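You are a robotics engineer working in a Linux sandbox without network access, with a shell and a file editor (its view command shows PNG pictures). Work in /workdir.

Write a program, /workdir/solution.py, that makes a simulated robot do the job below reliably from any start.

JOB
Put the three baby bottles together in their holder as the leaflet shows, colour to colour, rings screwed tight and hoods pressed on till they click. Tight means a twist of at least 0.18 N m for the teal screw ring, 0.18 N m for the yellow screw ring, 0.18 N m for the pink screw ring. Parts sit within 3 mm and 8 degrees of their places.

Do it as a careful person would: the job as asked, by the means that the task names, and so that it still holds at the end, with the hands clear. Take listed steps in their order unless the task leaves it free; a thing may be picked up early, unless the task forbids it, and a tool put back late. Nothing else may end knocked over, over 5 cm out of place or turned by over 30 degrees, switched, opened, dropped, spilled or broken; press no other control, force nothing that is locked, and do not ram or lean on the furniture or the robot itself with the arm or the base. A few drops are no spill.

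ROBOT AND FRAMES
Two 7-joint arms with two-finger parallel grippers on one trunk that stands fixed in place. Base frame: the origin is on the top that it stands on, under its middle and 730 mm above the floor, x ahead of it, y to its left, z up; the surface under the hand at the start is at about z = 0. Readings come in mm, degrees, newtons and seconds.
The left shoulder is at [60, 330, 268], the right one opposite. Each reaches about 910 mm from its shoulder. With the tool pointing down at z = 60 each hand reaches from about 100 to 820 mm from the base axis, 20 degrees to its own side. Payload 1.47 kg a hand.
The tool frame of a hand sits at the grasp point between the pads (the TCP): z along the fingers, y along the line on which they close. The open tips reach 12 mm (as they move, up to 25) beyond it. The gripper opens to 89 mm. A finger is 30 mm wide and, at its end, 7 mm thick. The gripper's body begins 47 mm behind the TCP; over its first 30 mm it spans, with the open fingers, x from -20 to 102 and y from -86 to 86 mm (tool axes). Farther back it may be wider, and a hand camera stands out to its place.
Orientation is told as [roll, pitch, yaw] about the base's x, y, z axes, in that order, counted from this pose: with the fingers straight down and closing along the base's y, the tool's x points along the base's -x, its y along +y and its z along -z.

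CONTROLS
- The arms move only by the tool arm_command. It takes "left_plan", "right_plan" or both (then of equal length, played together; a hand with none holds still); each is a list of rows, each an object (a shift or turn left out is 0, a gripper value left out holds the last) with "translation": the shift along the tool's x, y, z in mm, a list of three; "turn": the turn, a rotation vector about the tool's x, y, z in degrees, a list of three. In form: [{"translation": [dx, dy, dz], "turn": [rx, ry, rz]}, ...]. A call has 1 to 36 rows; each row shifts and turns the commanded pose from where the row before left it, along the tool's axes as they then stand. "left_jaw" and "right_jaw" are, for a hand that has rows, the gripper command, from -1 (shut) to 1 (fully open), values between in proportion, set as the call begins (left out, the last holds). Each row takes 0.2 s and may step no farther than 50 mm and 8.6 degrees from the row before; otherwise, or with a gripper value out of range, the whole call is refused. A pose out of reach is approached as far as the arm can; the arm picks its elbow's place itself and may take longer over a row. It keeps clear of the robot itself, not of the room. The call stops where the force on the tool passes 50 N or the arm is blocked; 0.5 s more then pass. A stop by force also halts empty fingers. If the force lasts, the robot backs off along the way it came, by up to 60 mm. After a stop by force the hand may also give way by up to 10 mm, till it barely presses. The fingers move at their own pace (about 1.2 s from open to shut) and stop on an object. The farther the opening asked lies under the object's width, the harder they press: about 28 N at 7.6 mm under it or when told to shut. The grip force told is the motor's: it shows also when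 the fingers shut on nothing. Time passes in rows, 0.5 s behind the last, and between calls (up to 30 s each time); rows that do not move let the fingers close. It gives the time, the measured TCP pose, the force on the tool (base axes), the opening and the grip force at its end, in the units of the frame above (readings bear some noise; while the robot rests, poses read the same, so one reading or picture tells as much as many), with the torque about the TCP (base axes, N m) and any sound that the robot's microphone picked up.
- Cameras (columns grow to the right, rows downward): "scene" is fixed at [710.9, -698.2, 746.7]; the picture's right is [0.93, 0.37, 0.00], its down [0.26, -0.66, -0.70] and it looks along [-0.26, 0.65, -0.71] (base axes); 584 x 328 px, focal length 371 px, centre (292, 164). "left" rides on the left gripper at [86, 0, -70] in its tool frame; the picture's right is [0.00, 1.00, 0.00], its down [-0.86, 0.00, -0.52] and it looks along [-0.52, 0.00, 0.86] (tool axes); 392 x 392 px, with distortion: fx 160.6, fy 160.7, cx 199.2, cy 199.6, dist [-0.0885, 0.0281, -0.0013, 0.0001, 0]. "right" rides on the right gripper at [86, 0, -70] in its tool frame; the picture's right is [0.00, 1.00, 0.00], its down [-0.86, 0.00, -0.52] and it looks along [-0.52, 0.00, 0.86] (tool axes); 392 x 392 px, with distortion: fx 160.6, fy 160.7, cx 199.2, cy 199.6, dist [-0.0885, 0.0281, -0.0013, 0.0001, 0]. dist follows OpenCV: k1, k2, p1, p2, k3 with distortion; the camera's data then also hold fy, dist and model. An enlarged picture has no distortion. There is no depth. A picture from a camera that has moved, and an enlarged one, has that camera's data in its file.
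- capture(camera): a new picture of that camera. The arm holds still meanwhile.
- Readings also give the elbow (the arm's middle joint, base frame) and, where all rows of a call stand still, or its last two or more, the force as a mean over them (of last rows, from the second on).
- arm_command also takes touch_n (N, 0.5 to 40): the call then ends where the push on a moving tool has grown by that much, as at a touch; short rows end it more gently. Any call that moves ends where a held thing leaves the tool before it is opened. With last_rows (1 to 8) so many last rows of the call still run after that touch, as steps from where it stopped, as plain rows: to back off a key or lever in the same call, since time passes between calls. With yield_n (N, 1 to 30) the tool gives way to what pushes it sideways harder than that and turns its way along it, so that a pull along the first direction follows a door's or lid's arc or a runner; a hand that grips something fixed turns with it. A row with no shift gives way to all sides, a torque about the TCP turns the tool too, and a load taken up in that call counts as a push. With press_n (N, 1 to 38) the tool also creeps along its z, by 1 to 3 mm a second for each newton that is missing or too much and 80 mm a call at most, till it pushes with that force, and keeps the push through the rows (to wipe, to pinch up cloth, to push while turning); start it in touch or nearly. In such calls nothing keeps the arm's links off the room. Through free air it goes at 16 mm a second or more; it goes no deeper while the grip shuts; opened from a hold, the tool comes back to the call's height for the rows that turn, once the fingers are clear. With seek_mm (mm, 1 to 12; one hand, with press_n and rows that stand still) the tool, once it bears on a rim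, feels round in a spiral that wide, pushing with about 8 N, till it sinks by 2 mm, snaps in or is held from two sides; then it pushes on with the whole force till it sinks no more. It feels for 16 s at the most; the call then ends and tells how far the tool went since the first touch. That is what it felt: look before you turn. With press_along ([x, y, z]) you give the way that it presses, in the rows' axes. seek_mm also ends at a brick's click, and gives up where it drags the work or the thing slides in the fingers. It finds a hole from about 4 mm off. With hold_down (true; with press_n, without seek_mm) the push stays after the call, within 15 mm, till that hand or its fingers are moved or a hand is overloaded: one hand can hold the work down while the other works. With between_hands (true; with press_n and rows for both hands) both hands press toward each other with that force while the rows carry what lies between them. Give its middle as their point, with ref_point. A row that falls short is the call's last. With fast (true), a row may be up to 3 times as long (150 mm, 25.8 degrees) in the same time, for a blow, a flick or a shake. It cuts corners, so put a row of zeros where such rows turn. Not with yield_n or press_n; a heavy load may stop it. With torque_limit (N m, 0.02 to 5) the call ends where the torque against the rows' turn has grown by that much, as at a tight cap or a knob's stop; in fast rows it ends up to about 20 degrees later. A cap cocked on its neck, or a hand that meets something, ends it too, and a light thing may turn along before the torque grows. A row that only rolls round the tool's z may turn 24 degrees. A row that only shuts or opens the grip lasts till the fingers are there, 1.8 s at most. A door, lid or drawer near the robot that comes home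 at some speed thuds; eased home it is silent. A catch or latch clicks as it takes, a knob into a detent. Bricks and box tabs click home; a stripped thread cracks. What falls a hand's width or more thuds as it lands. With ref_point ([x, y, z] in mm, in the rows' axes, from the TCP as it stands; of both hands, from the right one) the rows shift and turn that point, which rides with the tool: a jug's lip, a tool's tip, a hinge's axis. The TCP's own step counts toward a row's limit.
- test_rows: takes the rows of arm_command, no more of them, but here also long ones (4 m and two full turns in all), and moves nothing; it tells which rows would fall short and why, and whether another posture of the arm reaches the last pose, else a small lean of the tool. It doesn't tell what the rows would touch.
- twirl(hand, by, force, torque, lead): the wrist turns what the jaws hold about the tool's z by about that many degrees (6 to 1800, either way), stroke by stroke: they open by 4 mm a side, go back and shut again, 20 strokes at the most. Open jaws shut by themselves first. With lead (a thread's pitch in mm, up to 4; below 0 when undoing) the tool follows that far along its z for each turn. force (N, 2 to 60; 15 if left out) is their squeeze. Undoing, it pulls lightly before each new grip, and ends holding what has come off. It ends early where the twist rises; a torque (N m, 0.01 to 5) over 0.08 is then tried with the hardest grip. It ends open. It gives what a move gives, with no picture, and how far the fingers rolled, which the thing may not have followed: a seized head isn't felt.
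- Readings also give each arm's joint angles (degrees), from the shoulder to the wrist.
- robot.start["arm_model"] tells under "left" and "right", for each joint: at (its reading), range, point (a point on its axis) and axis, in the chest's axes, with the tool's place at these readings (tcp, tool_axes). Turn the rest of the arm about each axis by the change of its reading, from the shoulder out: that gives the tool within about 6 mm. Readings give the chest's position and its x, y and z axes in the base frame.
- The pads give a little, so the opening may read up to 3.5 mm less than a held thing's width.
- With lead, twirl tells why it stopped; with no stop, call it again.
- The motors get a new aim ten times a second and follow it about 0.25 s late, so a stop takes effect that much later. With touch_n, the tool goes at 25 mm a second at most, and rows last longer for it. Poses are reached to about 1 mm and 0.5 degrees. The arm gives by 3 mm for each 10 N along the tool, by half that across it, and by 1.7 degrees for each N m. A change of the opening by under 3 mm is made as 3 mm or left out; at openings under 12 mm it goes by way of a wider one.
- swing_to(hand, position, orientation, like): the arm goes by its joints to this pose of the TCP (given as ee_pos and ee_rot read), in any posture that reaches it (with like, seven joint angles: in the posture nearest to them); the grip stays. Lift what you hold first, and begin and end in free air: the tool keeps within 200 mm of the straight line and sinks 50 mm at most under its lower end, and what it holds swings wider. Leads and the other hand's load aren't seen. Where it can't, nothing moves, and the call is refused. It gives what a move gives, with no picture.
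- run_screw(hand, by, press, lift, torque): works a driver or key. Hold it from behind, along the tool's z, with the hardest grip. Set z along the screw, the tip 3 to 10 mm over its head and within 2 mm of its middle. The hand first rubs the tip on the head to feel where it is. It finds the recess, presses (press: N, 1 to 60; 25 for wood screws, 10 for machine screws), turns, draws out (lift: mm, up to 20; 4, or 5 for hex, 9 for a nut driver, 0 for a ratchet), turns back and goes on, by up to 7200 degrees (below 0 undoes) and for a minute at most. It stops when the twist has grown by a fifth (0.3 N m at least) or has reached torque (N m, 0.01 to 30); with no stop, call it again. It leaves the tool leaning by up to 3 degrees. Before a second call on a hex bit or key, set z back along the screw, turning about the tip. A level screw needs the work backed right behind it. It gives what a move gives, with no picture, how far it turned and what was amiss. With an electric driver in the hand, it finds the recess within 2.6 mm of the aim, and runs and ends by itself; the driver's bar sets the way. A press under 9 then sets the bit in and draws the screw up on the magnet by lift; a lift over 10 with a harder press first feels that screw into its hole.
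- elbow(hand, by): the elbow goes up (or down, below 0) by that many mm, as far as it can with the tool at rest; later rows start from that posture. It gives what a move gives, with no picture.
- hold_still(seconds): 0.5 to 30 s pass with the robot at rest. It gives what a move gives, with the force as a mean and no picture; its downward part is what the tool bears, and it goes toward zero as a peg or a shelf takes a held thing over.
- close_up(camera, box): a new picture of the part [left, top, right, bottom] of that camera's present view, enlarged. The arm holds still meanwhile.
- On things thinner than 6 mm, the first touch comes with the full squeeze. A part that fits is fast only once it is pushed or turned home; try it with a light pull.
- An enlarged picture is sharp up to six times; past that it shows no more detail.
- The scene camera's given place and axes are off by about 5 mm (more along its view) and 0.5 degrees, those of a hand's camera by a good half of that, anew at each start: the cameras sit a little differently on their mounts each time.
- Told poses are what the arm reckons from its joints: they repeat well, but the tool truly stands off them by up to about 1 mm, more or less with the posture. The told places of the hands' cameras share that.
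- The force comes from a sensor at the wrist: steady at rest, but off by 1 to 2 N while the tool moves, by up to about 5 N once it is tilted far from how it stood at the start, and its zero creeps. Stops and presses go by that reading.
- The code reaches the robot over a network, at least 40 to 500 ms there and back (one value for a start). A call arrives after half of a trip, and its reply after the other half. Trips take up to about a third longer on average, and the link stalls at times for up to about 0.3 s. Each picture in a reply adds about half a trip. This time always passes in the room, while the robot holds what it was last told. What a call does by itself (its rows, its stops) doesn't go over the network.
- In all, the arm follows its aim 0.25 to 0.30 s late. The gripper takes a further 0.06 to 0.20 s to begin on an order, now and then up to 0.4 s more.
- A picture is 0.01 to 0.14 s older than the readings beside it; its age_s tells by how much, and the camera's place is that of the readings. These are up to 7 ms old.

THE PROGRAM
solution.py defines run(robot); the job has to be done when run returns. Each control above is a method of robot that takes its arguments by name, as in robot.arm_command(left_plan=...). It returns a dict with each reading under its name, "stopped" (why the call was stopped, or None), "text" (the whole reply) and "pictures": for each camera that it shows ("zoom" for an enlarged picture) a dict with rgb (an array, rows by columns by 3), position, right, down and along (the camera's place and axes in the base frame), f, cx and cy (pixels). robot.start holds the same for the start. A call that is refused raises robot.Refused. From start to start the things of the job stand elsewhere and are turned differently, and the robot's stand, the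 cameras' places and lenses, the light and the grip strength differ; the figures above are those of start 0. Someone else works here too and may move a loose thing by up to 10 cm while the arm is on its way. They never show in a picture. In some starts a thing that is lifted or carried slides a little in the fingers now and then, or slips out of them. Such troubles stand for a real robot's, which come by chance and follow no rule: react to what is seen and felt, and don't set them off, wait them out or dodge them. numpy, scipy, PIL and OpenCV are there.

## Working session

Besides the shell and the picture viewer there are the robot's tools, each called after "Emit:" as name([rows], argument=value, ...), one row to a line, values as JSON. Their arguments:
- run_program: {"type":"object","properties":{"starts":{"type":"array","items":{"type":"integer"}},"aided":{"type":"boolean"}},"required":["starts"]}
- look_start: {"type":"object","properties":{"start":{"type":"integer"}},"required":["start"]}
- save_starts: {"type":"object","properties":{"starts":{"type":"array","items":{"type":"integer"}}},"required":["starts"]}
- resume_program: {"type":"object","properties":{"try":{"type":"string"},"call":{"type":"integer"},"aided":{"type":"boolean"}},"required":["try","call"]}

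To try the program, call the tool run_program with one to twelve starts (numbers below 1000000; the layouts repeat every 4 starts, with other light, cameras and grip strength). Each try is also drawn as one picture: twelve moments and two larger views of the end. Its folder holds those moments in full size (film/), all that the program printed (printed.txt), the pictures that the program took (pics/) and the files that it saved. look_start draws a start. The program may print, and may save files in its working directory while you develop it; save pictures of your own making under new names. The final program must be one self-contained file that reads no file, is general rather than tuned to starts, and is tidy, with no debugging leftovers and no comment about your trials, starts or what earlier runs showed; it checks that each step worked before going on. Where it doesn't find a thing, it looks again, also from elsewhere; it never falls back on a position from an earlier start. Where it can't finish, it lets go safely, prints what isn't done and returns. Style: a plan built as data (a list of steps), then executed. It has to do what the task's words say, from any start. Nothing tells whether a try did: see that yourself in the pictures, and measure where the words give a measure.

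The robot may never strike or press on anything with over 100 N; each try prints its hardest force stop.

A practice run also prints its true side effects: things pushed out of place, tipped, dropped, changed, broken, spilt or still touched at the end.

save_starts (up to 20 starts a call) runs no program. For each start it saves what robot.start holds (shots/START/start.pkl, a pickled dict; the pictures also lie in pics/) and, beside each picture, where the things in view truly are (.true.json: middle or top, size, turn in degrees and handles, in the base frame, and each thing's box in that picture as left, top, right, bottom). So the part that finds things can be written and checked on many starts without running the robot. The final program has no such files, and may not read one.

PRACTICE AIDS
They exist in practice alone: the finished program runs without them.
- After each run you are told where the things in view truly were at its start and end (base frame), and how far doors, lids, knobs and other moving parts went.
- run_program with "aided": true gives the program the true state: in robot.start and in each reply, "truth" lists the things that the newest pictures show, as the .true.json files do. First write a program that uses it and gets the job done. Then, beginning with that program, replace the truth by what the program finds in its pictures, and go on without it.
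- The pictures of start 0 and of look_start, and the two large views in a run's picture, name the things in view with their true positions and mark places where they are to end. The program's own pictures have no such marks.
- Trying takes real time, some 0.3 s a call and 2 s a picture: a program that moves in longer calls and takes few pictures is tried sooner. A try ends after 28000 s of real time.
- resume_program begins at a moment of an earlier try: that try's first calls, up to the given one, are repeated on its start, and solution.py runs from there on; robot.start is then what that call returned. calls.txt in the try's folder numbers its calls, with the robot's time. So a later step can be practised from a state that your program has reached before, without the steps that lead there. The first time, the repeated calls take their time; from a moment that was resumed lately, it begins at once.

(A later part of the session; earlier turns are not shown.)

```bash
cd /workdir/src; sed -n 420,500p e_steps.py; cat d_eyes.py
```

```text
        """Gets clear after a trouble, and finds what has gone astray."""
        bench = self.bench
        self.withdraw()
        if self.surveyed:
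            if any(part.lost and (part.stage > LOOSE or np.linalg.norm((part.middle - bench.holder)[:2]) < 125) for part in bench.parts):
                self.eyes.review_holder()
            self.eyes.search(bench.parts)

    def finish(self):
        """Puts down what is still held, and takes the hands clear."""
        self.withdraw()
        for hand in HANDS:
            if self.hands.holds[hand]:
                self.put_down(hand)
        for hand in HANDS:
            self.hands.rise(hand, 280)

    def has_done(self, step):
        if step.kind is None:
            return self.surveyed
        return self.bench.find(step.kind, step.colour).stage >= step.stage

    def do(self, step):
        step.action(self, step.kind and self.bench.find(step.kind, step.colour))


# ---------------------------------------------------------------- the plan

# A step is done when the part of this kind and colour has come to this stage.
Step = namedtuple("Step", "says action kind colour stage", defaults=[None] * 3)
MOST_TRIES = 10


def make_plan():
    """The leaflet's steps in their order, each for all three bottles."""
    plan = [Step("find the parts", Assembler.survey)]
    for kind, says in (("bottle", "stand the {} bottle in its hole"), ("vent", "put a vent into the {} bottle"),
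                       ("nipple", "set a nipple on the {} bottle")):
        plan += [Step(says.format(colour), Assembler.fit, kind, colour, SET) for colour in COLOURS]
    for colour in COLOURS:
        plan += [Step(f"set the {colour} ring on", Assembler.fit, "ring", colour, SET),
                 Step(f"screw the {colour} ring down", Assembler.run_down, "ring", colour, RUN_DOWN),
                 Step(f"tighten the {colour} ring", Assembler.tighten, "ring", colour, FAST)]
    for colour in COLOURS:
        plan += [Step(f"set the {colour} hood on", Assembler.fit, "hood", colour, SET),
                 Step(f"press the {colour} hood till it clicks", Assembler.press, "hood", colour, FAST)]
    return plan


def run(robot):
    """Works at the first step that is not done, until none is left or one has failed too often."""
    assembler, plan, tries, troubled = Assembler(robot), make_plan(), Counter(), False
    while undone := [step for step in plan if not assembler.has_done(step)]:
        step = undone[0]
        if tries[step] >= MOST_TRIES:
            break
        try:
            if troubled or assembler.surveyed and any(part.lost for part in assembler.bench.parts):
                assembler.recover()
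                troubled = False
            else:
                print(f"Next: {step.says}.")
                assembler.do(step)
                tries[step] += 1
        except Trouble as trouble:
            print(f"Trouble: {trouble}.")
            tries[step], troubled = tries[step] + 1, True
    try:
        assembler.finish()
    except Trouble as trouble:
        print(f"Trouble: {trouble}.")
    print("Not done: " + "; ".join(step.says for step in undone) + "." if undone else "All three bottles are put together.")
# ---------------------------------------------------------------- looking

# How far a camera may be off: shifts along its axes and turns about them.
HAND_CAMERA_SPREAD = (2.0, 2.0, 2.0, 0.25, 0.25, 0.25)
SCENE_CAMERA_SPREAD = (5.0, 5.0, 8.0, 0.5, 0.5, 0.5)
HEADINGS = np.arange(0.0, 360.0, 15.0)


def around(spot, radius):
    return spot + level(HEADINGS) * radius


class Eyes:
    """Takes the pictures, and keeps the bench in line with what they show."""

    def __init__(self, robot, hands, bench):
        self.robot, self.hands, self.bench = robot, hands, bench
        pictures = robot.start["pictures"]
        self.tints = {camera: tint_of(picture["rgb"]) for camera, picture in pictures.items()}
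        self.errors = {camera: np.zeros(6) for camera in pictures}
        self.lenses = {camera: View(picture, 1.0) for camera, picture in pictures.items()}
        for hand in HANDS:
            (position, axes), lens = hands.pose(hand), self.lenses[hand]
            lens.position, lens.axes = (lens.position - position) @ axes, axes.T @ lens.axes
        self.side = 0.0

    # Pictures.

    def view_of(self, camera, picture):
        hands, view = self.hands, View(picture, self.tints[camera]).corrected(self.errors[camera])
        view.balls = np.vstack([MAST_BALLS, *(hands.body(hand, bulk=hand_balls(hands.opening(hand)))[0]
                                              for hand in HANDS if hand != camera)])
        if camera in HANDS:
            (position, axes), fingers = hands.pose(camera), hand_balls(hands.opening(camera))[:JAW_BALLS]
            view.balls = np.vstack([view.balls, np.c_[position + fingers[:, :3] @ axes.T, fingers[:, 3]]])
        view.others = [part for part in self.bench.parts if not part.lost and not part.held]
        view.others += [hands.held(hand) for hand in HANDS if hands.holds[hand]]
        return view

    def enlarged(self, camera, box):
        return self.robot.close_up(camera=camera, box=[float(edge) for edge in box])["pictures"]["zoom"]

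    def whole(self, hand):
        return self.view_of(hand, self.robot.capture(camera=hand)["pictures"][hand])

    def close_up(self, hand, points, margin):
        """An enlarged view that takes in the points and a margin round them."""
        (position, axes), lens = self.hands.pose(hand), self.lenses[hand]
        points = (points - position) @ axes
        pixels, margins = lens.project(points), margin * lens.scale(points)[:, None]
        low, high = np.maximum((pixels - margins).min(0), 0), np.minimum((pixels + margins).max(0), lens.size)
        half = np.clip((high - low).max() / 2, lens.size.min() / 11.5, lens.size.min() / 2)
        middle = np.clip((low + high) / 2, half, lens.size - half)
        return self.view_of(hand, self.enlarged(hand, np.r_[middle - half, middle + half]))

    def overview(self):
        """The scene camera's whole view, pieced together from four enlarged ones."""
        lens = self.lenses["scene"]
        tile = np.round(0.555 * lens.size)
        tiles = [self.enlarged("scene", np.r_[corner, corner + tile]) for corner in lattice([0, 1], [0, 1]) * (lens.size - tile)]
        zoom = tiles[0]["f"] / lens.focal[0]
        (width, height), (cx, cy) = (lens.size * zoom).astype(int), lens.centre * zoom
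        rgb = np.zeros((height, width, 3), np.uint8)
        for picture in tiles:
            scale = tiles[0]["f"] / picture["f"]
            warp = np.array([[scale, 0, cx - scale * picture["cx"]], [0, scale, cy - scale * picture["cy"]]])
            cv2.warpAffine(np.ascontiguousarray(picture["rgb"]), warp, (int(width), int(height)), rgb, borderMode=cv2.BORDER_TRANSPARENT)
        return self.view_of("scene", dict(tiles[0], rgb=rgb, cx=cx, cy=cy))

    def stand_over(self, spot, height):
        """Brings a hand's camera high over a spot, each time from another side; gives that hand."""
        hands, self.side = self.hands, self.side + 135
        height = max(height, self.bench.top_near(spot, spot, 110) + 55)
        choices = [[(np.r_[spot[:2], height] + level(heading) * (0.3 * height - 68), pointing_down(heading))]
                   for heading in HEADINGS]
        ways = [way for hand in HANDS for way in hands.ways(
            hand, choices, hands.bulk(hand), bonus=6 * np.cos(np.radians(HEADINGS - self.side)) - 20 * bool(hands.holds[hand]))]
        return hands.begin(sorted(ways, key=lambda way: -way.merit)).hand

    # Checks from nearby.

    def confirm(self, hand, part, within=12.0):
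        """Measures a resting part; it is a trouble if that is not within this distance of where it was."""
        view = self.close_up(hand, part.bounds, within + 10).without(part)
        match = fit_resting(view, part, within + 6)
        shift = (match.part.foot - part.foot) * [1, 1, 0]
        if match.merit < 1 or part.stage > LOOSE and np.linalg.norm(shift) > 5:
            part.lost = True
            raise Trouble(f"the {part} is not where it was")
        swing = np.linalg.norm(match.part.axis - part.axis)
        if part.stage > LOOSE:
            for each in self.bench.stack(part.colour):
                each.foot = each.foot + shift
        else:
            part.foot, part.axis = match.part.foot, match.part.axis
        if np.linalg.norm(shift) > within or swing > 0.25:
            raise Trouble(f"the {part} has been moved")

    def seat_height(self, hand, part):
        """How high the foot of a part stands on its base; None if it does not sit there squarely."""
        kind, base = KINDS[part.kind], self.bench.base_of(part)
        seated = replace(part, foot=np.r_[base.foot[:2], RING_HOME if part.kind == "ring" else kind.seat], axis=UP)
        match = fit_seated(self.close_up(hand, seated.bounds, 20).without(part), seated)
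        foot, part.lost = match.part.foot, match.merit < 1
        if not part.lost and np.linalg.norm((foot - base.foot)[:2]) < 4 and foot[2] < kind.seat + 2 and slant(match.part.axis) < 6:
            part.foot, part.axis, part.stage = np.r_[foot[:2], foot[2] if part.kind == "ring" else kind.seat], UP, max(part.stage, SET)
            return foot[2]
        if not part.lost:
            part.foot, part.axis = foot, match.part.axis
        return None

    def measure_hold(self, hand):
        """Measures how a part lies in the jaws; tells whether the picture shows it there."""
        (position, axes), part = self.hands.pose(hand), self.hands.held(hand)
        match = fit_held(self.close_up(hand, part.bounds, 14).without(part), part, axes)
        if match.merit > 1:
            self.hands.holds[hand] = Hold(part, (match.part.foot - position) @ axes, match.part.axis @ axes)
        return match.merit > 1

    # The first look round.

    def survey(self):
        """Finds the leaflet, the board and the parts, and learns how the cameras sit."""
        bench, scene = self.bench, self.overview()
        bench.board, bench.doubt = find_board(scene), 15.0
        bench.leaflet, merit = find_leaflet(scene)
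        if merit < GOOD_PRINT:
            bench.leaflet, merit = self.look_round_for_leaflet()
        sighted = {}
        for part, match in scan(scene.without(*bench.parts), bench.parts, lambda part: [part], bench.board).items():
            part.foot, part.lost, sighted[part] = match.part.foot, False, match.part.middle
        self.search(bench.holes)
        for hand in sorted(HANDS, key=lambda hand: -bench.gap_to_leaflet(self.hands.body(hand))[0]):
            self.calibrate(hand)
        for side in (1, -1):
            group = [part for part in bench.loose() if side * (part.foot - bench.holder) @ bench.row > 0]
            if group:
                hand = self.stand_over(np.mean([part.foot for part in group], 0), 300)
                self.review(self.close_up(hand, np.vstack([part.bounds for part in group]), 60))
        scene = self.correct(scene, sighted)
        bench.board, (place, merit) = find_board(scene), find_leaflet(scene)
        if merit > GOOD_PRINT:
            bench.leaflet, bench.doubt = place, 0.0
        for kind in ("vent", "nipple"):
            alike = [part for part in bench.loose() if part.kind == kind]
            for part, foot in zip(alike, sorted((part.foot for part in alike), key=lambda foot: np.linalg.norm(foot - bench.holder))):
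                part.foot = foot
        self.search(bench.parts)
        bench.stands = [part.foot[:2] for part in bench.loose() if part.kind == "vent" and part.upright]

    def look_round_for_leaflet(self):
        """Rolls each wrist where it stands until its camera sees the leaflet."""
        for hand in HANDS:
            sense = self.hands.arms[hand].roll_sense(self.hands.posture(hand))
            for _ in range(4):
                position, axes = self.hands.aim[hand]
                self.hands.move(hand, [(position, axes @ spin(UP, 70 * sense))], turn=20)
                place, merit = find_leaflet(self.whole(hand))
                if merit > GOOD_PRINT:
                    return place, merit
        raise Trouble("the leaflet is not to be seen")

    def calibrate(self, hand):
        """Learns how a hand's camera sits from the holes, seen from three sides; so also where the holder is."""
        bench, hands, holes = self.bench, self.hands, self.bench.holes
        before, row = bench.holder, bench.row
        for hole in holes:
            hole.foot = before + row * HOLE_SPACING * round((hole.foot - before) @ row / HOLE_SPACING)
        choices = [[(np.r_[before[:2], 170.0], pointing_down(heading - turn)) for turn in range(0, 181, 45)] for heading in HEADINGS]
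        way = hands.begin(hands.ways(hand, choices, hands.bulk(hand)))
        self.tints[hand] = tint_of(self.robot.capture(camera=hand)["pictures"][hand]["rgb"])
        views = []
        for poses in ([], way.poses[1:3], way.poses[3:]):
            hands.move(hand, poses, turn=23)
            views.append(self.close_up(hand, np.vstack([hole.bounds for hole in holes]), 25).without(*holes))
        self.find_holder(views, [((9, 9, 3), (4, 4, 2)), ((3, 3, 3), (1.5, 1.5, 0.7))])

        def outline(view, hole, values):
            def placing(values):
                return view.corrected(values[:6]), hole.foot + bench.carried(hole, values[6:]), hole.frame
            view_now, foot, _ = placing(values)
            return outline_of(view_now, replace(hole, foot=foot), placing)

        values, support = align(lambda values: [outline(view, hole, values) for view in views for hole in holes],
                                (*HAND_CAMERA_SPREAD, 5, 5, 3), (8, 4, 2, 1))
        if support < GOOD_EDGES:
            raise Trouble(f"the {hand} camera does not see the holder plainly")
        self.errors[hand] = self.errors[hand] + values[:6]
        bench.move_holder(values[6:])
        shift = bench.holder - before
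        bench.leaflet, bench.doubt = bench.leaflet + shift, min(bench.doubt, 8.0)
        for part in bench.loose():
            part.foot = part.foot + shift

    def correct(self, scene, sighted):
        """Learns how the scene camera sits, from where it put the parts that the hands have since measured."""
        pairs = np.array([(part.middle, seen) for part, seen in sighted.items() if not part.lost])
        points, pixels = pairs[:, 0], scene.project(pairs[:, 1])

        def misses(error):
            return np.r_[(scene.corrected(error).project(points) - pixels).ravel() / 1.5, error / SCENE_CAMERA_SPREAD]

        error = least_squares(misses, np.zeros(6), loss="soft_l1").x
        self.errors["scene"] = self.errors["scene"] + error
        return scene.corrected(error)

    # Finding things again.

    def review(self, view):
        """Measures the loose parts that a view takes in; those that it does not bear out are lost."""
        for part in self.bench.loose():
            seen = view.without(part)
            if view.contains(view.project(part.bounds)).all() and rate(seen, part, np.zeros((1, 3)))[1] > 0.7:
                match = fit_resting(seen, part, 22)
                part.lost = match.merit < 1
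                if not part.lost:
                    part.foot, part.axis = match.part.foot, match.part.axis
        view.others = [part for part in view.others if not part.lost]

    def find_holder(self, views, stages):
        """Moves the holder, with all that is in it, to where the hues agree best."""
        bench = self.bench
        marks = [part for part in bench.parts if part.stage > LOOSE and part.kind in ("hole", "bottle", "ring", "hood")]

        def merits_of(moves, _):
            return sum(rate(view.without(part), part, bench.carried(part, moves))[0] for view in views for part in marks)

        for stage in stages:
            bench.move_holder(best_place(merits_of, np.zeros(3), [stage])[0])

    def review_holder(self):
        """Finds the holder again, and sees whether the lost parts sit in their places."""
        bench, missed = self.bench, [part for part in self.bench.parts if part.lost]
        for part in missed:
            part.lost = part.stage == LOOSE
        for radius, stage in ((250, ((15, 15, 5), (8, 8, 8))), (160, ((5, 5, 4), (3, 3, 2)))):
            hand = self.stand_over(bench.holder, 330)
            view = self.close_up(hand, around(bench.holder, radius), 0)
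            self.find_holder([view], [stage])
        for colour in COLOURS:
            stack = bench.stack(colour)
            mark = stack[:2][-1]
            match = fit_resting(view.without(mark), mark, 8)
            shift = (match.part.foot - mark.foot) * [1, 1, 0] * (match.merit > 1)
            for part in stack:
                part.foot = part.foot + shift
        for part in missed:
            if part.kind != "hole" and part.stage <= SET and bench.base_of(part).stage > LOOSE:
                if self.seat_height(self.stand_over(bench.base_of(part).foot, 200), part) is None:
                    part.stage = LOOSE

    def wide_views(self, spot):
        """Views from over a spot, from the scene camera, and from over each stretch of the board."""
        middle, sides = self.bench.board.mean(0), np.diff(self.bench.board[:3], axis=0)
        along = max(sides, key=np.linalg.norm)
        stations = [np.r_[middle + share * along, 30.0] for share in (-0.38, -0.13, 0.13, 0.38)]
        for station in [spot, None, *sorted(stations, key=lambda station: np.linalg.norm(station - spot)), None]:
            if station is None:
                yield self.overview()
                continue
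            try:
                hand = self.stand_over(station, 300)
            except Trouble:
                continue
            view = self.close_up(hand, around(station, 210), 0)
            wider = self.whole(hand)
            self.review(view)
            yield view
            yield wider

    def examine(self, part, seen):
        """Goes to look closely at what was taken for a lost part, and finds out which way up it is."""
        hand = self.stand_over(seen.middle, 170)
        poses = [pose for floor in self.bench.floors(seen.middle) for pose in any_way_up(part, np.r_[seen.middle[:2], floor])]
        match = fit_fallen(self.close_up(hand, seen.bounds, 40), poses, 24)
        if match.merit > 1.15:
            part.foot, part.axis, part.lost = match.part.foot, match.part.axis, False

    def search(self, parts):
        """Looks for those of the parts that are lost."""
        bench = self.bench
        lost = [part for part in parts if part.lost]
        if not lost:
            return
        spot = np.r_[lost[0].middle[:2], 30.0]
        if inside(bench.board, spot) < -150:
            spot[:2] = bench.board.mean(0)
        for view in self.wide_views(spot):
            lost = [part for part in parts if part.lost]
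            found = scan(view, lost, lambda part: any_way_up(part, UP * BOARD_TOP), bench.board) if lost else {}
            for part, match in found.items():
                self.examine(part, match.part)
            if not any(part.lost for part in parts):
                return
        raise Trouble(" and ".join(f"the {part}" for part in parts if part.lost) + " could not be found")
```

```bash
cd /workdir/src; cat d_find.py
```

```text
# ---------------------------------------------------------------- finding things in a picture

# By how much the axis of a part that lies on its side points upward.
LYING = {"bottle": 0.0, "vent": 14.3, "nipple": -24.5, "ring": 0.0, "hood": 0.0}
TABLE_X, TABLE_Y = np.arange(-100.0, 950.0, 5.0), np.arange(-750.0, 750.0, 5.0)
GOOD_HUES, GOOD_EDGES, GOOD_PRINT = 0.4, 0.3, 0.4
# The print on the leaflet, from its middle: the rules between the panels; the rows of headings; blank rows.
RULES, INKED_ROWS, BLANK_ROWS = (-198, -99, 0, 99, 198), (134, 112, -19), (148, 86, -4, -45, -136)

# A pose that a part may have, and how well the picture bears it out.
Match = namedtuple("Match", "merit part")


def square(half, step):
    """Level shifts."""
    steps = np.arange(-(half // step), half // step + 1) * step
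    return lattice(steps, steps, [0.0])


def rate(view, part, shifts):
    """How well the hues agree with the part after each shift, up to 1; and how much of it shows."""
    sketch = sketch_of(part.kind, part.to_own(view.position), 5.0)
    sizes = sketch.sizes * exposed(part, sketch.patches)
    patches, halo = part.to_base(sketch.patches), part.to_base(sketch.halo[exposed(part, sketch.halo)])
    whole, sizes = sizes.sum(), sizes * view.shows(patches)

    def share(hue, points, weights=None):
        if not len(points):
            return np.zeros(len(shifts))
        return np.average(view.sample(view.hues[hue], view.project(points + shifts[:, None])), 1, weights)

    fits, weights = [np.zeros(len(shifts))], [1e-6]
    for name in ("own", "white"):
        chosen = (sketch.hues == name) & (sizes > 0)
        fits.append(share(part.hue if name == "own" else name, patches[chosen], sizes[chosen]))
        weights.append(np.sqrt(sizes[chosen].sum()) * (3 if name == "own" and part.kind == "hole" else 1))
    halo = patches[(sketch.hues == "other") & (sizes > 0)] if part.kind == "hole" else halo[view.shows(halo)]
    spill = share("warm" if part.hue == "tan" else part.hue, halo)
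    if part.kind == "bottle" and part.stage == LOOSE:
        spill += 0.5 * share("white", halo)
    shown = sizes.sum() / whole
    return (np.average(fits, 0, weights) - spill) * min(1.0, shown / 0.5), shown


def slide(view, part, shifts):
    """The part, shifted to where its hues agree best."""
    merits, _ = rate(view, part, shifts)
    return Match(merits.max(), replace(part, foot=part.foot + shifts[merits.argmax()]))


def snap(view, part, spread, axes=np.eye(3)):
    """The part, moved onto the edges in the picture.

    Spread tells how far it may shift along the axes, turn about them and (in percent) flatten along the second.
    """
    def moved(values):
        turned = part.turned(Rotation.from_rotvec(axes @ values[3:6], degrees=True).as_matrix())
        flatten = np.eye(3) + np.outer(axes[:, 1], axes[:, 1]) * values[6] / 100
        return replace(turned, foot=turned.foot + axes @ values[:3], squeeze=flatten @ part.squeeze)

    def placing(values):
        there = moved(values)
        return view, there.foot, there.frame

    finest = max(0.8, 1.5 / view.scale(part.middle))
    values, support = align(lambda values: [outline_of(view, moved(values), placing)],
                            np.maximum(spread, 1e-3), (2.5 + finest, 1.8 * finest, finest))
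    return Match(support, moved(values))


def best(matches):
    return max(matches, key=lambda match: match.merit)


def resting(part, axis, spot):
    """A loose part that rests with this axis on the floor at a spot, with its middle over it."""
    corners = np.array([corner[:2] for corner in SECTIONS[part.kind]])
    lowest = (corners @ [-np.hypot(*axis[:2]), axis[2]]).min()
    foot = spot - axis * KINDS[part.kind].height / 2 * [1, 1, 0] - UP * lowest
    return replace(part, foot=foot, axis=axis, held=False, lost=False, squeeze=np.eye(3))


def any_way_up(part, spot):
    """The part at a spot: upright, upside down, and lying on its side in every direction."""
    if part.kind == "hole":
        return [replace(part, foot=np.r_[spot[:2], HOLDER_TOP], lost=False)]
    rise = np.radians(LYING[part.kind])
    axes = [UP, -UP, *(level(np.arange(0.0, 360.0, 20.0)) * np.cos(rise) + UP * np.sin(rise))]
    return [resting(part, axis, spot) for axis in axes]


def table_grid(view, height):
    ground = lattice(TABLE_X, TABLE_Y, [height]).reshape(len(TABLE_X), -1, 3)
    return ground, view.project(ground)


def best_place(merits_of, place, stages):
    """Searches places (x, y, heading) on ever finer grids, each given as counts and sizes of its steps."""
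    for counts, step in stages:
        places = place + lattice(*(np.arange(-count, count + 1) for count in counts)) * step
        merits = np.concatenate([merits_of(some, step[0]) for some in np.array_split(places, len(places) // 3000 + 1)])
        place = places[merits.argmax()]
    return place, merits.max()


def border(width, length, count=9):
    """Points round a rectangle."""
    steps = np.linspace(-0.9, 0.9, count)
    return np.vstack([lattice(steps, [-1, 1], [0]), lattice([-1, 1], steps, [0])]) * [width / 2, length / 2, 0]


def find_board(view):
    """Corners of the dark board that the parts are laid out on."""
    def lay(places, points):
        return places[:, None] * [1, 1, 0] + BOARD_TOP * UP + points @ spin(UP, -places[:, 2])

    def merits_of(places, step):
        inner = np.vstack([border(*BOARD_SIZE * 0.5), border(*BOARD_SIZE - 2 * step)])
        inner, outer = (view.sample(dark, view.project(lay(places, points))).mean(1)
                        for points in (inner, border(*BOARD_SIZE + 2 * step)))
        return inner - 0.5 * outer

    dark = np.pad((view.hues["dark"] - view.hues["warm"])[1:-1, 1:-1], 1)
    place, _ = best_place(merits_of, np.array([400.0, 0.0, 0.0]), [((10, 13, 15), (30, 30, 6)), ((5, 5, 5), (8, 8, 1.5))])
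    return lay(place[None], np.array([[1, 1], [1, -1], [-1, -1], [-1, 1]]) * BOARD_SIZE / 2 @ np.eye(2, 3))[0, :, :2].astype(np.float32)


def blots(view, hue, board, count=16):
    """Rays through the most striking patches of a hue that are about as large as a part; those on the board first."""
    ground, pixels = table_grid(view, 35.0)
    here = view.sample(view.hues[hue], pixels)
    contrast = cv2.GaussianBlur(here, (0, 0), 2.2) * ramp(cv2.blur(here, (25, 25)), 0.9, 0.3) * view.contains(pixels)
    peaks = (contrast == cv2.dilate(contrast, np.ones((7, 7)))) & (contrast > 0.05)
    spots = ground[peaks]
    merits = contrast[peaks] + [inside(board, spot) > 0 for spot in spots]
    spots = spots[np.argsort(-merits)]
    return spots[view.shows(spots + 60 * unit(view.position - spots))][:count] - view.position


def on_ray(view, part, ray):
    """The part at the height that it has, with its coloured bulk on the ray."""
    bulk = part.foot + part.axis * {"bottle": 53.0, "vent": 60.0, "nipple": 14.0}.get(part.kind, KINDS[part.kind].height / 2)
    return replace(part, foot=part.foot + view.position + ray * (bulk[2] - view.position[2]) / ray[2] - bulk)


def scan(view, wanted, poses_of, board):
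    """Looks all over the picture for the wanted parts, in the poses given for each; maps parts to what was found."""
    rays = [(hue, ray) for hue in {part.hue for part in wanted} for ray in blots(view, hue, board)]
    known, merits = {}, np.zeros((len(wanted), len(rays)))
    for row, part in enumerate(wanted):
        for column, (hue, ray) in enumerate(rays):
            key = part.kind, part.stage, column
            if hue == part.hue and key not in known:
                shifts = square(0.85 * KINDS[part.kind].radius, 5.5)
                match = best(slide(view, on_ray(view, pose, ray), shifts) for pose in poses_of(part))
                if match.merit > GOOD_HUES / 2:
                    match = slide(view, match.part, square(6, 2.0))
                    support = snap(view, match.part, (2, 2, 0, 0, 0, 0, 0)).merit
                    taken = any(other.kind != "hole" and same_spot(view, other, match.part) for other in view.others)
                    astray = inside(board, match.part.middle) < 0
                    match = Match(0.7 * match.merit + 0.5 * support - 0.2 * astray - taken, match.part)
                known[key] = match
            merits[row, column] = known[key].merit if hue == part.hue else 0.0
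    while True:
        found = {(row, column): known[wanted[row].kind, wanted[row].stage, column]
                 for row, column in zip(*linear_sum_assignment(np.maximum(merits, GOOD_HUES), maximize=True))
                 if merits[row, column] > GOOD_HUES}
        clashes = [min(a, b, key=merits.__getitem__) for a, b in combinations(found, 2)
                   if same_spot(view, found[a].part, found[b].part)]
        if not clashes:
            return {wanted[row]: match for (row, _), match in found.items()}
        merits[clashes[0]] = 0.0


def same_spot(view, a, b):
    rays = unit([a.middle - view.position, b.middle - view.position])
    return np.linalg.norm(rays[0] - rays[1]) * np.linalg.norm(a.middle - view.position) < 28


def find_leaflet(view):
    """Place of the white sheet with ruled panels that leans on the table, and how well its print shows there."""
    scale = view.scale(np.array([250.0, 0.0, 130.0]))
    paper, grey = view.hues["white"].copy(), view.colours.mean(2) + 20
    for middle, radius in zip(view.project(view.balls[:, :3]), view.balls[:, 3] * view.scale(view.balls[:, :3])):
        cv2.circle(paper, np.clip(middle, -5000, 5000).astype(int).tolist(), int(radius * 1.1), 0.35, -1)
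    paper = cv2.GaussianBlur(paper, (0, 0), 8 * scale)
    ink = ramp(grey / cv2.morphologyEx(grey, cv2.MORPH_CLOSE, np.ones((int(6 * scale) * 2 + 1,) * 2)), 0.98, 0.88)
    ink = cv2.GaussianBlur(ink.astype(np.float32), (0, 0), scale)
    rules, across = lattice(RULES, np.linspace(-140, 120, 16), [0]), np.linspace(-190, 190, 25)
    contrasts = [(rules, np.vstack([rules - [6, 0, 0], rules + [6, 0, 0]])),
                 (lattice(across, INKED_ROWS, [0]), lattice(across, BLANK_ROWS, [0]))]

    def seen(image, places, points):
        middles, axes = leaflet_frame(places)
        faces_camera = ((view.position - middles) * axes[..., 2]).sum(1, keepdims=True) > 0
        return view.sample(image, view.project(middles[:, None] + points @ np.swapaxes(axes, 1, 2))) * faces_camera

    def by_paper(places, step):
        inner = np.vstack([border(*LEAFLET_SIZE * 0.5), border(*LEAFLET_SIZE - 2 * step - 8)])
        return seen(paper, places, inner).mean(1) - seen(paper, places, border(*LEAFLET_SIZE + 2 * step + 8)).mean(1)

    def by_print(places, step):
        return 0.3 * by_paper(places, 10) + sum(seen(ink, places, inked).mean(1) - seen(ink, places, blank).mean(1)
                                                for inked, blank in contrasts)

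    place, _ = best_place(by_paper, np.array([350.0, 0.0, 0.0]), [((14, 22, 10), (25, 25, 12)), ((4, 4, 4), (10, 10, 4))])
    return best_place(by_print, place, [((18, 18, 7), (4, 4, 1.5)), ((4, 4, 4), (1.3, 1.3, 0.5))])


def trace(view, part, shifts):
    """The part, after those three of the shifts that lay most of its outline on edges; no two are alike."""
    points, tangents, _ = outline_of(view, part, None)
    if not len(points):
        return [part]
    pixels = view.project(part.to_base(points))
    normals = unit((view.project(part.to_base(points + 0.1 * tangents)) - pixels)[:, ::-1] * [1, -1])
    pixels = view.project(part.to_base(points) + shifts[:, None])
    merits, found = view.edge_strengths(pixels, normals, 0.6 * view.scale(part.middle)).mean(1), []
    for _ in range(3):
        shift = shifts[merits.argmax()]
        found.append(replace(part, foot=part.foot + shift))
        merits[np.linalg.norm(shifts - shift, axis=1) < 3] = -1
    return found


def snap_best(view, starts, spread, axes=np.eye(3)):
    """Snaps from each of the starts; the first is the likeliest, and wins a close contest."""
    first, *others = (snap(view, start, spread, axes) for start in starts)
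    return best([Match(first.merit + 0.025, first.part), *others])


def verdict(view, match):
    """Joins the support by edges with that by hues; above 1 the part is taken to be there."""
    hues, _ = rate(view, match.part, np.zeros((1, 3)))
    return Match(min(match.merit / GOOD_EDGES, 2 * hues[0] / GOOD_HUES), match.part)


def fit_resting(view, part, reach):
    """Fits a part that rests within reach of where it is thought to be."""
    starts = [*trace(view, part, square(reach, 1.2)), slide(view, part, square(reach, 3.0)).part]
    spread = (2, 2, 0.3, 0, 0, 0, 0) if abs(part.axis[2]) > 0.9999 else (2, 2, 1.5, 3, 3, 6, 0)
    return verdict(view, snap_best(view, starts, spread))


def fit_fallen(view, poses, reach):
    """Fits a part that has about one of these poses."""
    slid = sorted((slide(view, pose, square(reach, 3.0)) for pose in poses), key=lambda match: -match.merit)
    level_ones = [match for match in slid[10:] if abs(match.part.axis[2]) > 0.9999]
    return best(fit_resting(view, match.part, 6) for match in slid[:10] + level_ones)


def fit_seated(view, part):
    """Fits a part that has been set on another; it may have caught higher up, or askew."""
    def fit(pose, shifts):
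        return verdict(view, snap_best(view, [pose, *trace(view, pose, shifts)], (1.5, 1.5, 1.5, 2, 2, 0, 0)))

    match = fit(part, lattice(np.arange(-4, 5), np.arange(-4, 5), np.arange(-1, 14)))
    if match.merit > 1.4:
        return match
    askew = [fit(part.turned(spin(level(heading), tilt)), 1.5 * lattice(np.arange(-5, 6), np.arange(-5, 6), np.arange(14)))
             for tilt in (12, 24) for heading in range(0, 360, 45)]
    return best([match, *(Match(other.merit - 0.2, other.part) for other in askew)])


def fit_held(view, part, axes):
    """Fits a part that is between the jaws of a tool with these axes, and may have slid or tipped there."""
    def fit(pose):
        starts = [pose, *trace(view, pose, lattice(np.arange(-6, 7), [-1, 0, 1], np.arange(-4, 15)) @ axes.T)]
        match = snap_best(view, starts, (1.2, 1, 2, 0.7, 2.5, 0, 2.5), axes)
        return Match(match.merit / GOOD_EDGES, match.part)

    match = fit(part)
    if match.merit > 1.5:
        return match
    tipped = [fit(part.turned(spin(axes[:, 1], tilt))) for tilt in (-30, -20, -10, 10, 20, 30)]
    return best([match, *(Match(other.merit - 0.2, other.part) for other in tipped)])
```

```bash
cd /workdir/src; cat d_view.py
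```

```text
# ---------------------------------------------------------------- what things look like

# Half sections of the round things, from the underside round the outside to the top and down
# inside: radius, height, the hue of the face that follows, and whether the corner shows as a line.
SECTIONS = {
    "hole": [(44, -34, None, None), (44, 0, "white", None), (32.6, 0, "own", True), (27, 0, "other", True),
             (27, -28, "other", False), (0, -28, None, None), (0, -34, None, None)],
    "bottle": [(0, 0, "white", False), (24, 0, "white", False), (25.8, 3.7, "white", False),
               (26.2, 36.3, "own", True), (26.2, 70, "white", True), (25.1, 75.8, "white", False),
               (23.1, 80.8, "white", False), (18.8, 85, "white", False), (20, 87, "white", False),
               (20.1, 95.7, "white", True), (17, 95.7, "white", True), (17, 4, "white", False), (0, 4, None, None)],
    "vent": [(0, 0, "own", False), (4.9, 0, "own", False), (4.9, 52, "own", False), (13, 52, "own", False),
             (16.3, 60, "own", False), (20.2, 60, "own", False), (20.2, 64, "own", True), (9.5, 64, "own", False),
             (9.5, 67, "own", False), (2.8, 67, None, True), (2.8, 60, None, None), (0, 60, None, None)],
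    "nipple": [(0, 14, "own", None), (12, 0, "own", False), (20.2, 0, "own", False), (20.3, 3, "own", False),
               (15.4, 3, "own", False), (15.4, 12, "own", False), (12.1, 19.8, "own", False), (6.3, 25, "own", False),
               (5.1, 30, "own", False), (5.7, 35, "own", False), (4, 39, "own", False), (0, 39, None, None)],
    "ring": [(21, 0, "own", True), (26.2, 0, "own", False), (26.2, 12.3, "own", True), (23.7, 12.3, "own", False),
             (23.8, 20.3, "own", True), (15.8, 21, None, True), (16, 18, None, False), (21, 18, None, None)],
    "hood": [(24.5, 0, "own", True), (26.8, 0, "own", False), (26.7, 8, "own", False), (26.2, 38, "own", False),
             (25.3, 43, "own", False), (23, 46, "own", False), (15, 48, "own", False), (0, 48, None, None),
             (0, 46, "own", None), (24, 42, "own", None)],
}
SECTION_CELL = 0.25

# Points on a thing, in its own frame: its edges with their directions; patches of its faces with
# their hues and their sizes as seen; and points that show just outside its outline.
Sketch = namedtuple("Sketch", "edges tangents patches hues sizes halo")


@cache
def section_mask(kind):
    mask = np.zeros((600, 200), np.uint8)
    corners = np.array([corner[:2] for corner in SECTIONS[kind]], float) + [0, 40]
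    cv2.fillPoly(mask, [np.round(corners / SECTION_CELL).astype(np.int32)], 1)
    return cv2.erode(mask, np.ones((3, 3))) > 0


def behind_part(kind, points, eye):
    """Which points (in a part's frame) the part hides from the eye."""
    rays, mask = unit(eye - points), section_mask(kind)
    nearest = (([0, 0, KINDS[kind].height / 2] - points) * rays).sum(1)
    steps = np.maximum(nearest - 55, 0.8)[:, None] + np.arange(0, 110, 1.3)
    passed = points[:, None] + steps[..., None] * rays[:, None]
    rows = np.clip((passed[..., 2] + 40) / SECTION_CELL + 0.5, 0, 599).astype(int)
    columns = np.clip(np.hypot(passed[..., 0], passed[..., 1]) / SECTION_CELL + 0.5, 0, 199).astype(int)
    return mask[rows, columns].any(1)


def exposed(part, points):
    """The stem of a standing vent is inside its stand or its bottle."""
    return (points[:, 2] > 50) | (part.kind != "vent" or part.held or not part.upright)


def behind_balls(balls, points, eye):
    lengths = np.linalg.norm(points - eye, axis=1)
    offsets = balls[:, :3] - eye
    along = np.clip(unit(points - eye) @ offsets.T, 0, None)
    misses = (offsets ** 2).sum(1) - along ** 2
    return ((misses < balls[:, 3] ** 2) & (along > 0) & (along < lengths[:, None] + 0.5 * balls[:, 3])).any(1)


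def sketch_of(kind, eye, spacing):
    """What the eye (in the part's frame) sees of a part that stands alone."""
    section = SECTIONS[kind]
    corners = np.array([corner[:2] for corner in section], float)
    sides = np.roll(corners, -1, 0) - corners
    normals = unit(sides[:, ::-1] * [1, -1])
    bearing, away = azimuth(eye), max(np.hypot(eye[0], eye[1]), 1e-6)

    def around(flat, angles):
        return flat[..., :1] * level(angles) + flat[..., 1:] * UP

    def facing(k, angles):
        return ((eye - around(corners[k], angles)) * around(normals[k], angles)).sum(-1)

    def circle(radius, step):
        count = int(2 * np.pi * radius / step) + 5
        return bearing + (np.arange(count) + 0.5) * 360 / count

    edges, tangents, outline, patches, hues, sizes = [], [], [], [], [], []
    for k, (radius, _, hue, lined) in enumerate(section):
        angles = circle(radius, spacing)
        before, after = facing(k - 1, angles) > 0, facing(k, angles) > 0
        shown = ((before != after) | (before & (lined is True))) & (radius > 0) & (lined is not None)
        edges.append(around(corners[k], angles[shown]))
        tangents.append(level(angles[shown] + 90))
        outline.append((before != after)[shown])
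        if hue is None:
            continue
        length = np.linalg.norm(sides[k])
        grazing = (normals[k] @ (corners[k] - [0, eye[2]])) / (normals[k, 0] * away + 1e-9)
        count = round(length / spacing)
        for sign in (1, -1) if abs(grazing) < 1 and count else ():
            angle = np.full(count, bearing + sign * np.degrees(np.arccos(grazing)))
            edges.append(around(corners[k] + np.outer((np.arange(count) + 0.5) / count, sides[k]), angle))
            tangents.append(around(sides[k] / length, angle))
            outline.append(np.ones(count, bool))
        count = int(length / 7) + 1
        for share in (np.arange(count) + 0.5) / count:
            middle = corners[k] + share * sides[k]
            angles = circle(middle[0], 8.0)
            size = facing(k, angles) / np.linalg.norm(eye) * length / count * 2 * np.pi * middle[0] / len(angles)
            patches.append(around(middle, angles[size > 3]))
            sizes.append(size[size > 3])
            hues += [hue] * len(sizes[-1])
    edges, tangents, outline, patches, sizes = map(np.concatenate, (edges, tangents, outline, patches, sizes))
    seen, lit = ~behind_part(kind, edges, eye), ~behind_part(kind, patches, eye)
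    rim = edges[seen & outline]
    aside = 4 * unit(np.cross(tangents[seen & outline], eye - rim))
    halo = np.vstack([rim + aside, rim - aside])
    halo = halo[~behind_part(kind, halo - 50 * unit(eye - halo), eye)]
    return Sketch(edges[seen], tangents[seen], patches[lit], np.array(hues)[lit], sizes[lit], halo)


# ---------------------------------------------------------------- cameras

def tint_of(rgb):
    """The colour that white things have in a picture."""
    tint, pixels = np.array([1.06, 1.0, 0.9]), cv2.blur(rgb, (3, 3)).reshape(-1, 3) + 1.0
    for paleness in (0.2, 0.12):
        balanced = pixels / tint
        pale = pixels[(np.ptp(balanced, axis=1) < paleness * balanced.max(1)) & (balanced.min(1) > 110) & (pixels.max(1) < 245)]
        if len(pale) > 500:
            tint = np.median(pale / pale[:, 1:2], 0)
    return tint


class View:
    """A picture with the camera that took it; axes has the camera's right, down and along as columns.

    Balls (of the robot) and others (parts) are what may stand in the way of a thing.
    """

    def __init__(self, picture, tint):
        self.colours = cv2.GaussianBlur((picture["rgb"] / tint).astype(np.float32), (0, 0), 0.8)
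        self.position = np.array(picture["position"], float)
        self.axes = Rotation.from_matrix(np.transpose([picture[name] for name in ("right", "down", "along")])).as_matrix()
        self.focal = np.array([picture["f"], picture.get("fy", picture["f"])])
        self.centre = np.array([picture["cx"], picture["cy"]])
        self.distortion = np.array(picture.get("dist", np.zeros(5)), float)
        self.size = np.array(self.colours.shape[1::-1])
        self.balls, self.others = np.zeros((0, 4)), []

    @cached_property
    def hues(self):
        """For each hue, how surely each pixel has it."""
        angle, saturation, value = cv2.split(cv2.cvtColor(self.colours, cv2.COLOR_RGB2HSV))
        chroma = saturation * value

        def near(middle, half):
            return ramp(np.abs(wrap(angle - middle)), 1.7 * half, half)

        pale = max(70.0, 0.46 * np.percentile(value, 95))
        warm = ramp(saturation, 0.15, 0.3) * ramp(chroma, 12, 26)
        return {"teal": near(176, 16) * ramp(saturation, 0.15, 0.35) * ramp(chroma, 12, 24),
                "pink": near(346, 16) * ramp(saturation, 0.1, 0.25) * ramp(chroma, 14, 28),
                "blue": near(214, 10) * ramp(saturation, 0.25, 0.42) * ramp(chroma, 28, 46),
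                "yellow": near(47, 10) * warm * ramp(saturation * angle, 22, 33),
                "tan": near(41, 9) * warm * ramp(saturation, 1.0, 0.8),
                "warm": near(38, 16) * warm,
                "dark": ramp(value, 1.4 * pale, 0.9 * pale) * ramp(chroma, 32, 20),
                "white": ramp(saturation, 0.28, 0.15) * ramp(value, 0.85 * pale, 1.15 * pale)}

    def corrected(self, error):
        """The same picture, with the camera shifted and turned in its own axes."""
        view = copy(self)
        view.position = self.position + self.axes @ error[:3]
        view.axes = self.axes @ Rotation.from_rotvec(error[3:], degrees=True).as_matrix()
        return view

    def without(self, *parts):
        """The same view, in which these parts hide nothing."""
        view = copy(self)
        view.hues, view.others = self.hues, [other for other in self.others if other not in parts]
        return view

    def project(self, points):
        """Pixel coordinates of points; those far off the camera's axis land outside the picture."""
        local = (points - self.position) @ self.axes
        depth = np.maximum(local[..., 2:], 0.3 * np.hypot(local[..., :1], local[..., 1:2]) + 1e-6)
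        flat = local[..., :2] / depth
        if self.distortion.any():
            k1, k2, p1, p2, k3 = self.distortion
            square = (flat ** 2).sum(-1, keepdims=True)
            flat = flat * (1 + square * (k1 + square * (k2 + square * k3)) + 2 * flat @ [[p2], [p1]]) + square * [p2, p1]
        return self.centre + self.focal * flat

    def scale(self, points):
        """Pixels to a millimetre at these points."""
        return self.focal[0] / np.maximum((points - self.position) @ self.axes[:, 2], 20.0)

    def contains(self, pixels):
        return ((pixels > 1) & (pixels < self.size - 1)).all(-1)

    def shows(self, points):
        """Which points are in the picture, hidden neither by the robot nor by a part."""
        shown = self.contains(self.project(points)) & ~behind_balls(self.balls, points, self.position)
        for other in self.others:
            near = shown & behind_balls(np.r_[other.middle, 56.0][None], points, self.position)
            if near.any():
                shown[near] = ~behind_part(other.kind, other.to_own(points[near]), other.to_own(self.position))
        return shown

    @staticmethod
    def sample(image, pixels):
        flat = (pixels.reshape(-1, pixels.shape[-2], 2) - 0.5).astype(np.float32)
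        values = cv2.remap(image, flat, None, cv2.INTER_LINEAR, borderMode=cv2.BORDER_REPLICATE)
        return values.reshape(pixels.shape[:-1] + image.shape[2:])

    def edge_strengths(self, pixels, normals, blur):
        """How plain an edge with these normals shows at each pixel or about blur pixels from it, from 0 to 1."""
        slopes = np.stack(np.gradient(self.colours, axis=(1, 0)), 2) * 2
        slopes /= np.linalg.norm(self.colours, axis=2)[..., None, None] + 80
        products = (slopes[:, :, [0, 0, 1]] * slopes[:, :, [0, 1, 1]]).sum(3)
        products /= (products[..., 0] + products[..., 2])[..., None] + EDGE_CONTRAST ** 2
        products = self.sample(cv2.GaussianBlur(products, (0, 0), blur), pixels)
        x, y = normals.T
        return products[..., 0] * (x * x - 0.3) + products[..., 1] * 2 * x * y + products[..., 2] * (y * y - 0.3)

    def edges_across(self, pixels, normals, reach):
        """Edges on lines across these pixels: their distances in pixels, and their strengths from 0 to 1."""
        steps = np.arange(-np.ceil(reach) - 2, np.ceil(reach) + 3)
        along = normals[:, None, ::-1] * [1, -1]
        lines = pixels[:, None] + steps[:, None] * normals[:, None]
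        colours = sum(self.sample(self.colours, lines + shift * along) for shift in (-1.2, 0, 1.2)) / 3
        slope = np.linalg.norm(colours[:, 2:] - colours[:, :-2], axis=2)
        slope /= np.linalg.norm(colours[:, 1:-1], axis=2) + 80
        before, here, after = slope[:, :-2], slope[:, 1:-1], slope[:, 2:]
        peak = (here > before) & (here >= after)
        between = np.where(peak, (before - after) / np.minimum(2 * (before - 2 * here + after), -1e-9), 0)
        return steps[2:-2] + between, peak * here ** 2 / (here ** 2 + EDGE_CONTRAST ** 2)


# ---------------------------------------------------------------- fitting models to edges

EDGE_CONTRAST = 0.07

# Edge points and their directions in a body's frame, and a function that gives, for any value
# of the unknowns, the view, and the body's origin and axes.
Outline = namedtuple("Outline", "points tangents placing")


def outline_of(view, part, placing):
    sketch = sketch_of(part.kind, part.to_own(view.position), 2.0)
    shown = view.shows(part.to_base(sketch.edges)) & exposed(part, sketch.edges)
    return Outline(sketch.edges[shown], sketch.tangents[shown], placing)


def align(outlines_at, spread, reaches):
    """Finds the unknowns that lay the outlines on edges of the pictures.

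    They start at zero and are believed to lie within spread of it. Each round looks for edges
    within one of the reaches (mm). Also gives the share of the outlines that has found an edge.
    """
    spread, unknowns, support = np.array(spread, float), np.zeros(len(spread)), 0.0
    for reach in reaches:
        groups = []
        for points, tangents, placing in outlines_at(unknowns):
            def pixels_at(values, shift=0.0):
                view, origin, axes = placing(values)
                return view.project(origin + (points + shift) @ axes.T)
            if len(points):
                view, origin, axes = placing(unknowns)
                pixels, scale = pixels_at(unknowns), view.scale(origin + points @ axes.T)[:, None]
                normals = unit((pixels_at(unknowns, 0.1 * tangents) - pixels)[:, ::-1] * [1, -1])
                effect = np.stack([((pixels_at(unknowns + 0.01 * step) - pixels) * normals).sum(1) * 100
                                   for step in np.eye(len(spread))], 1)
                distances, strengths = view.edges_across(pixels, normals, 1.5 * reach * np.median(scale) + 1)
                groups.append((effect / scale, distances / scale, strengths, 0.7 / scale))
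        if not groups:
            return unknowns, 0.0
        change = np.zeros(len(spread))
        for width in reach * np.array([0.6, 0.6, 0.45, 0.45, 0.35, 0.35, 0.25, 0.25, 0.25]):
            matrix, vector, found = np.diag(spread ** -2), -unknowns / spread ** 2, []
            for effect, distances, strengths, finest in groups:
                widths = np.maximum(width, finest)
                shares = strengths * np.exp(-0.5 * ((distances - (effect @ change)[:, None]) / widths) ** 2)
                total = shares.sum(1)
                weights = total / (total + 0.25) / (widths[:, 0] ** 2 + 1.0)
                matrix += (effect.T * weights) @ effect
                vector += (effect.T * weights) @ ((shares * distances).sum(1) / (total + 1e-9))
                found.append(shares.max(1))
            change = np.linalg.solve(matrix, vector)
        unknowns, support = unknowns + change, np.concatenate(found).mean()
    return unknowns, support
```

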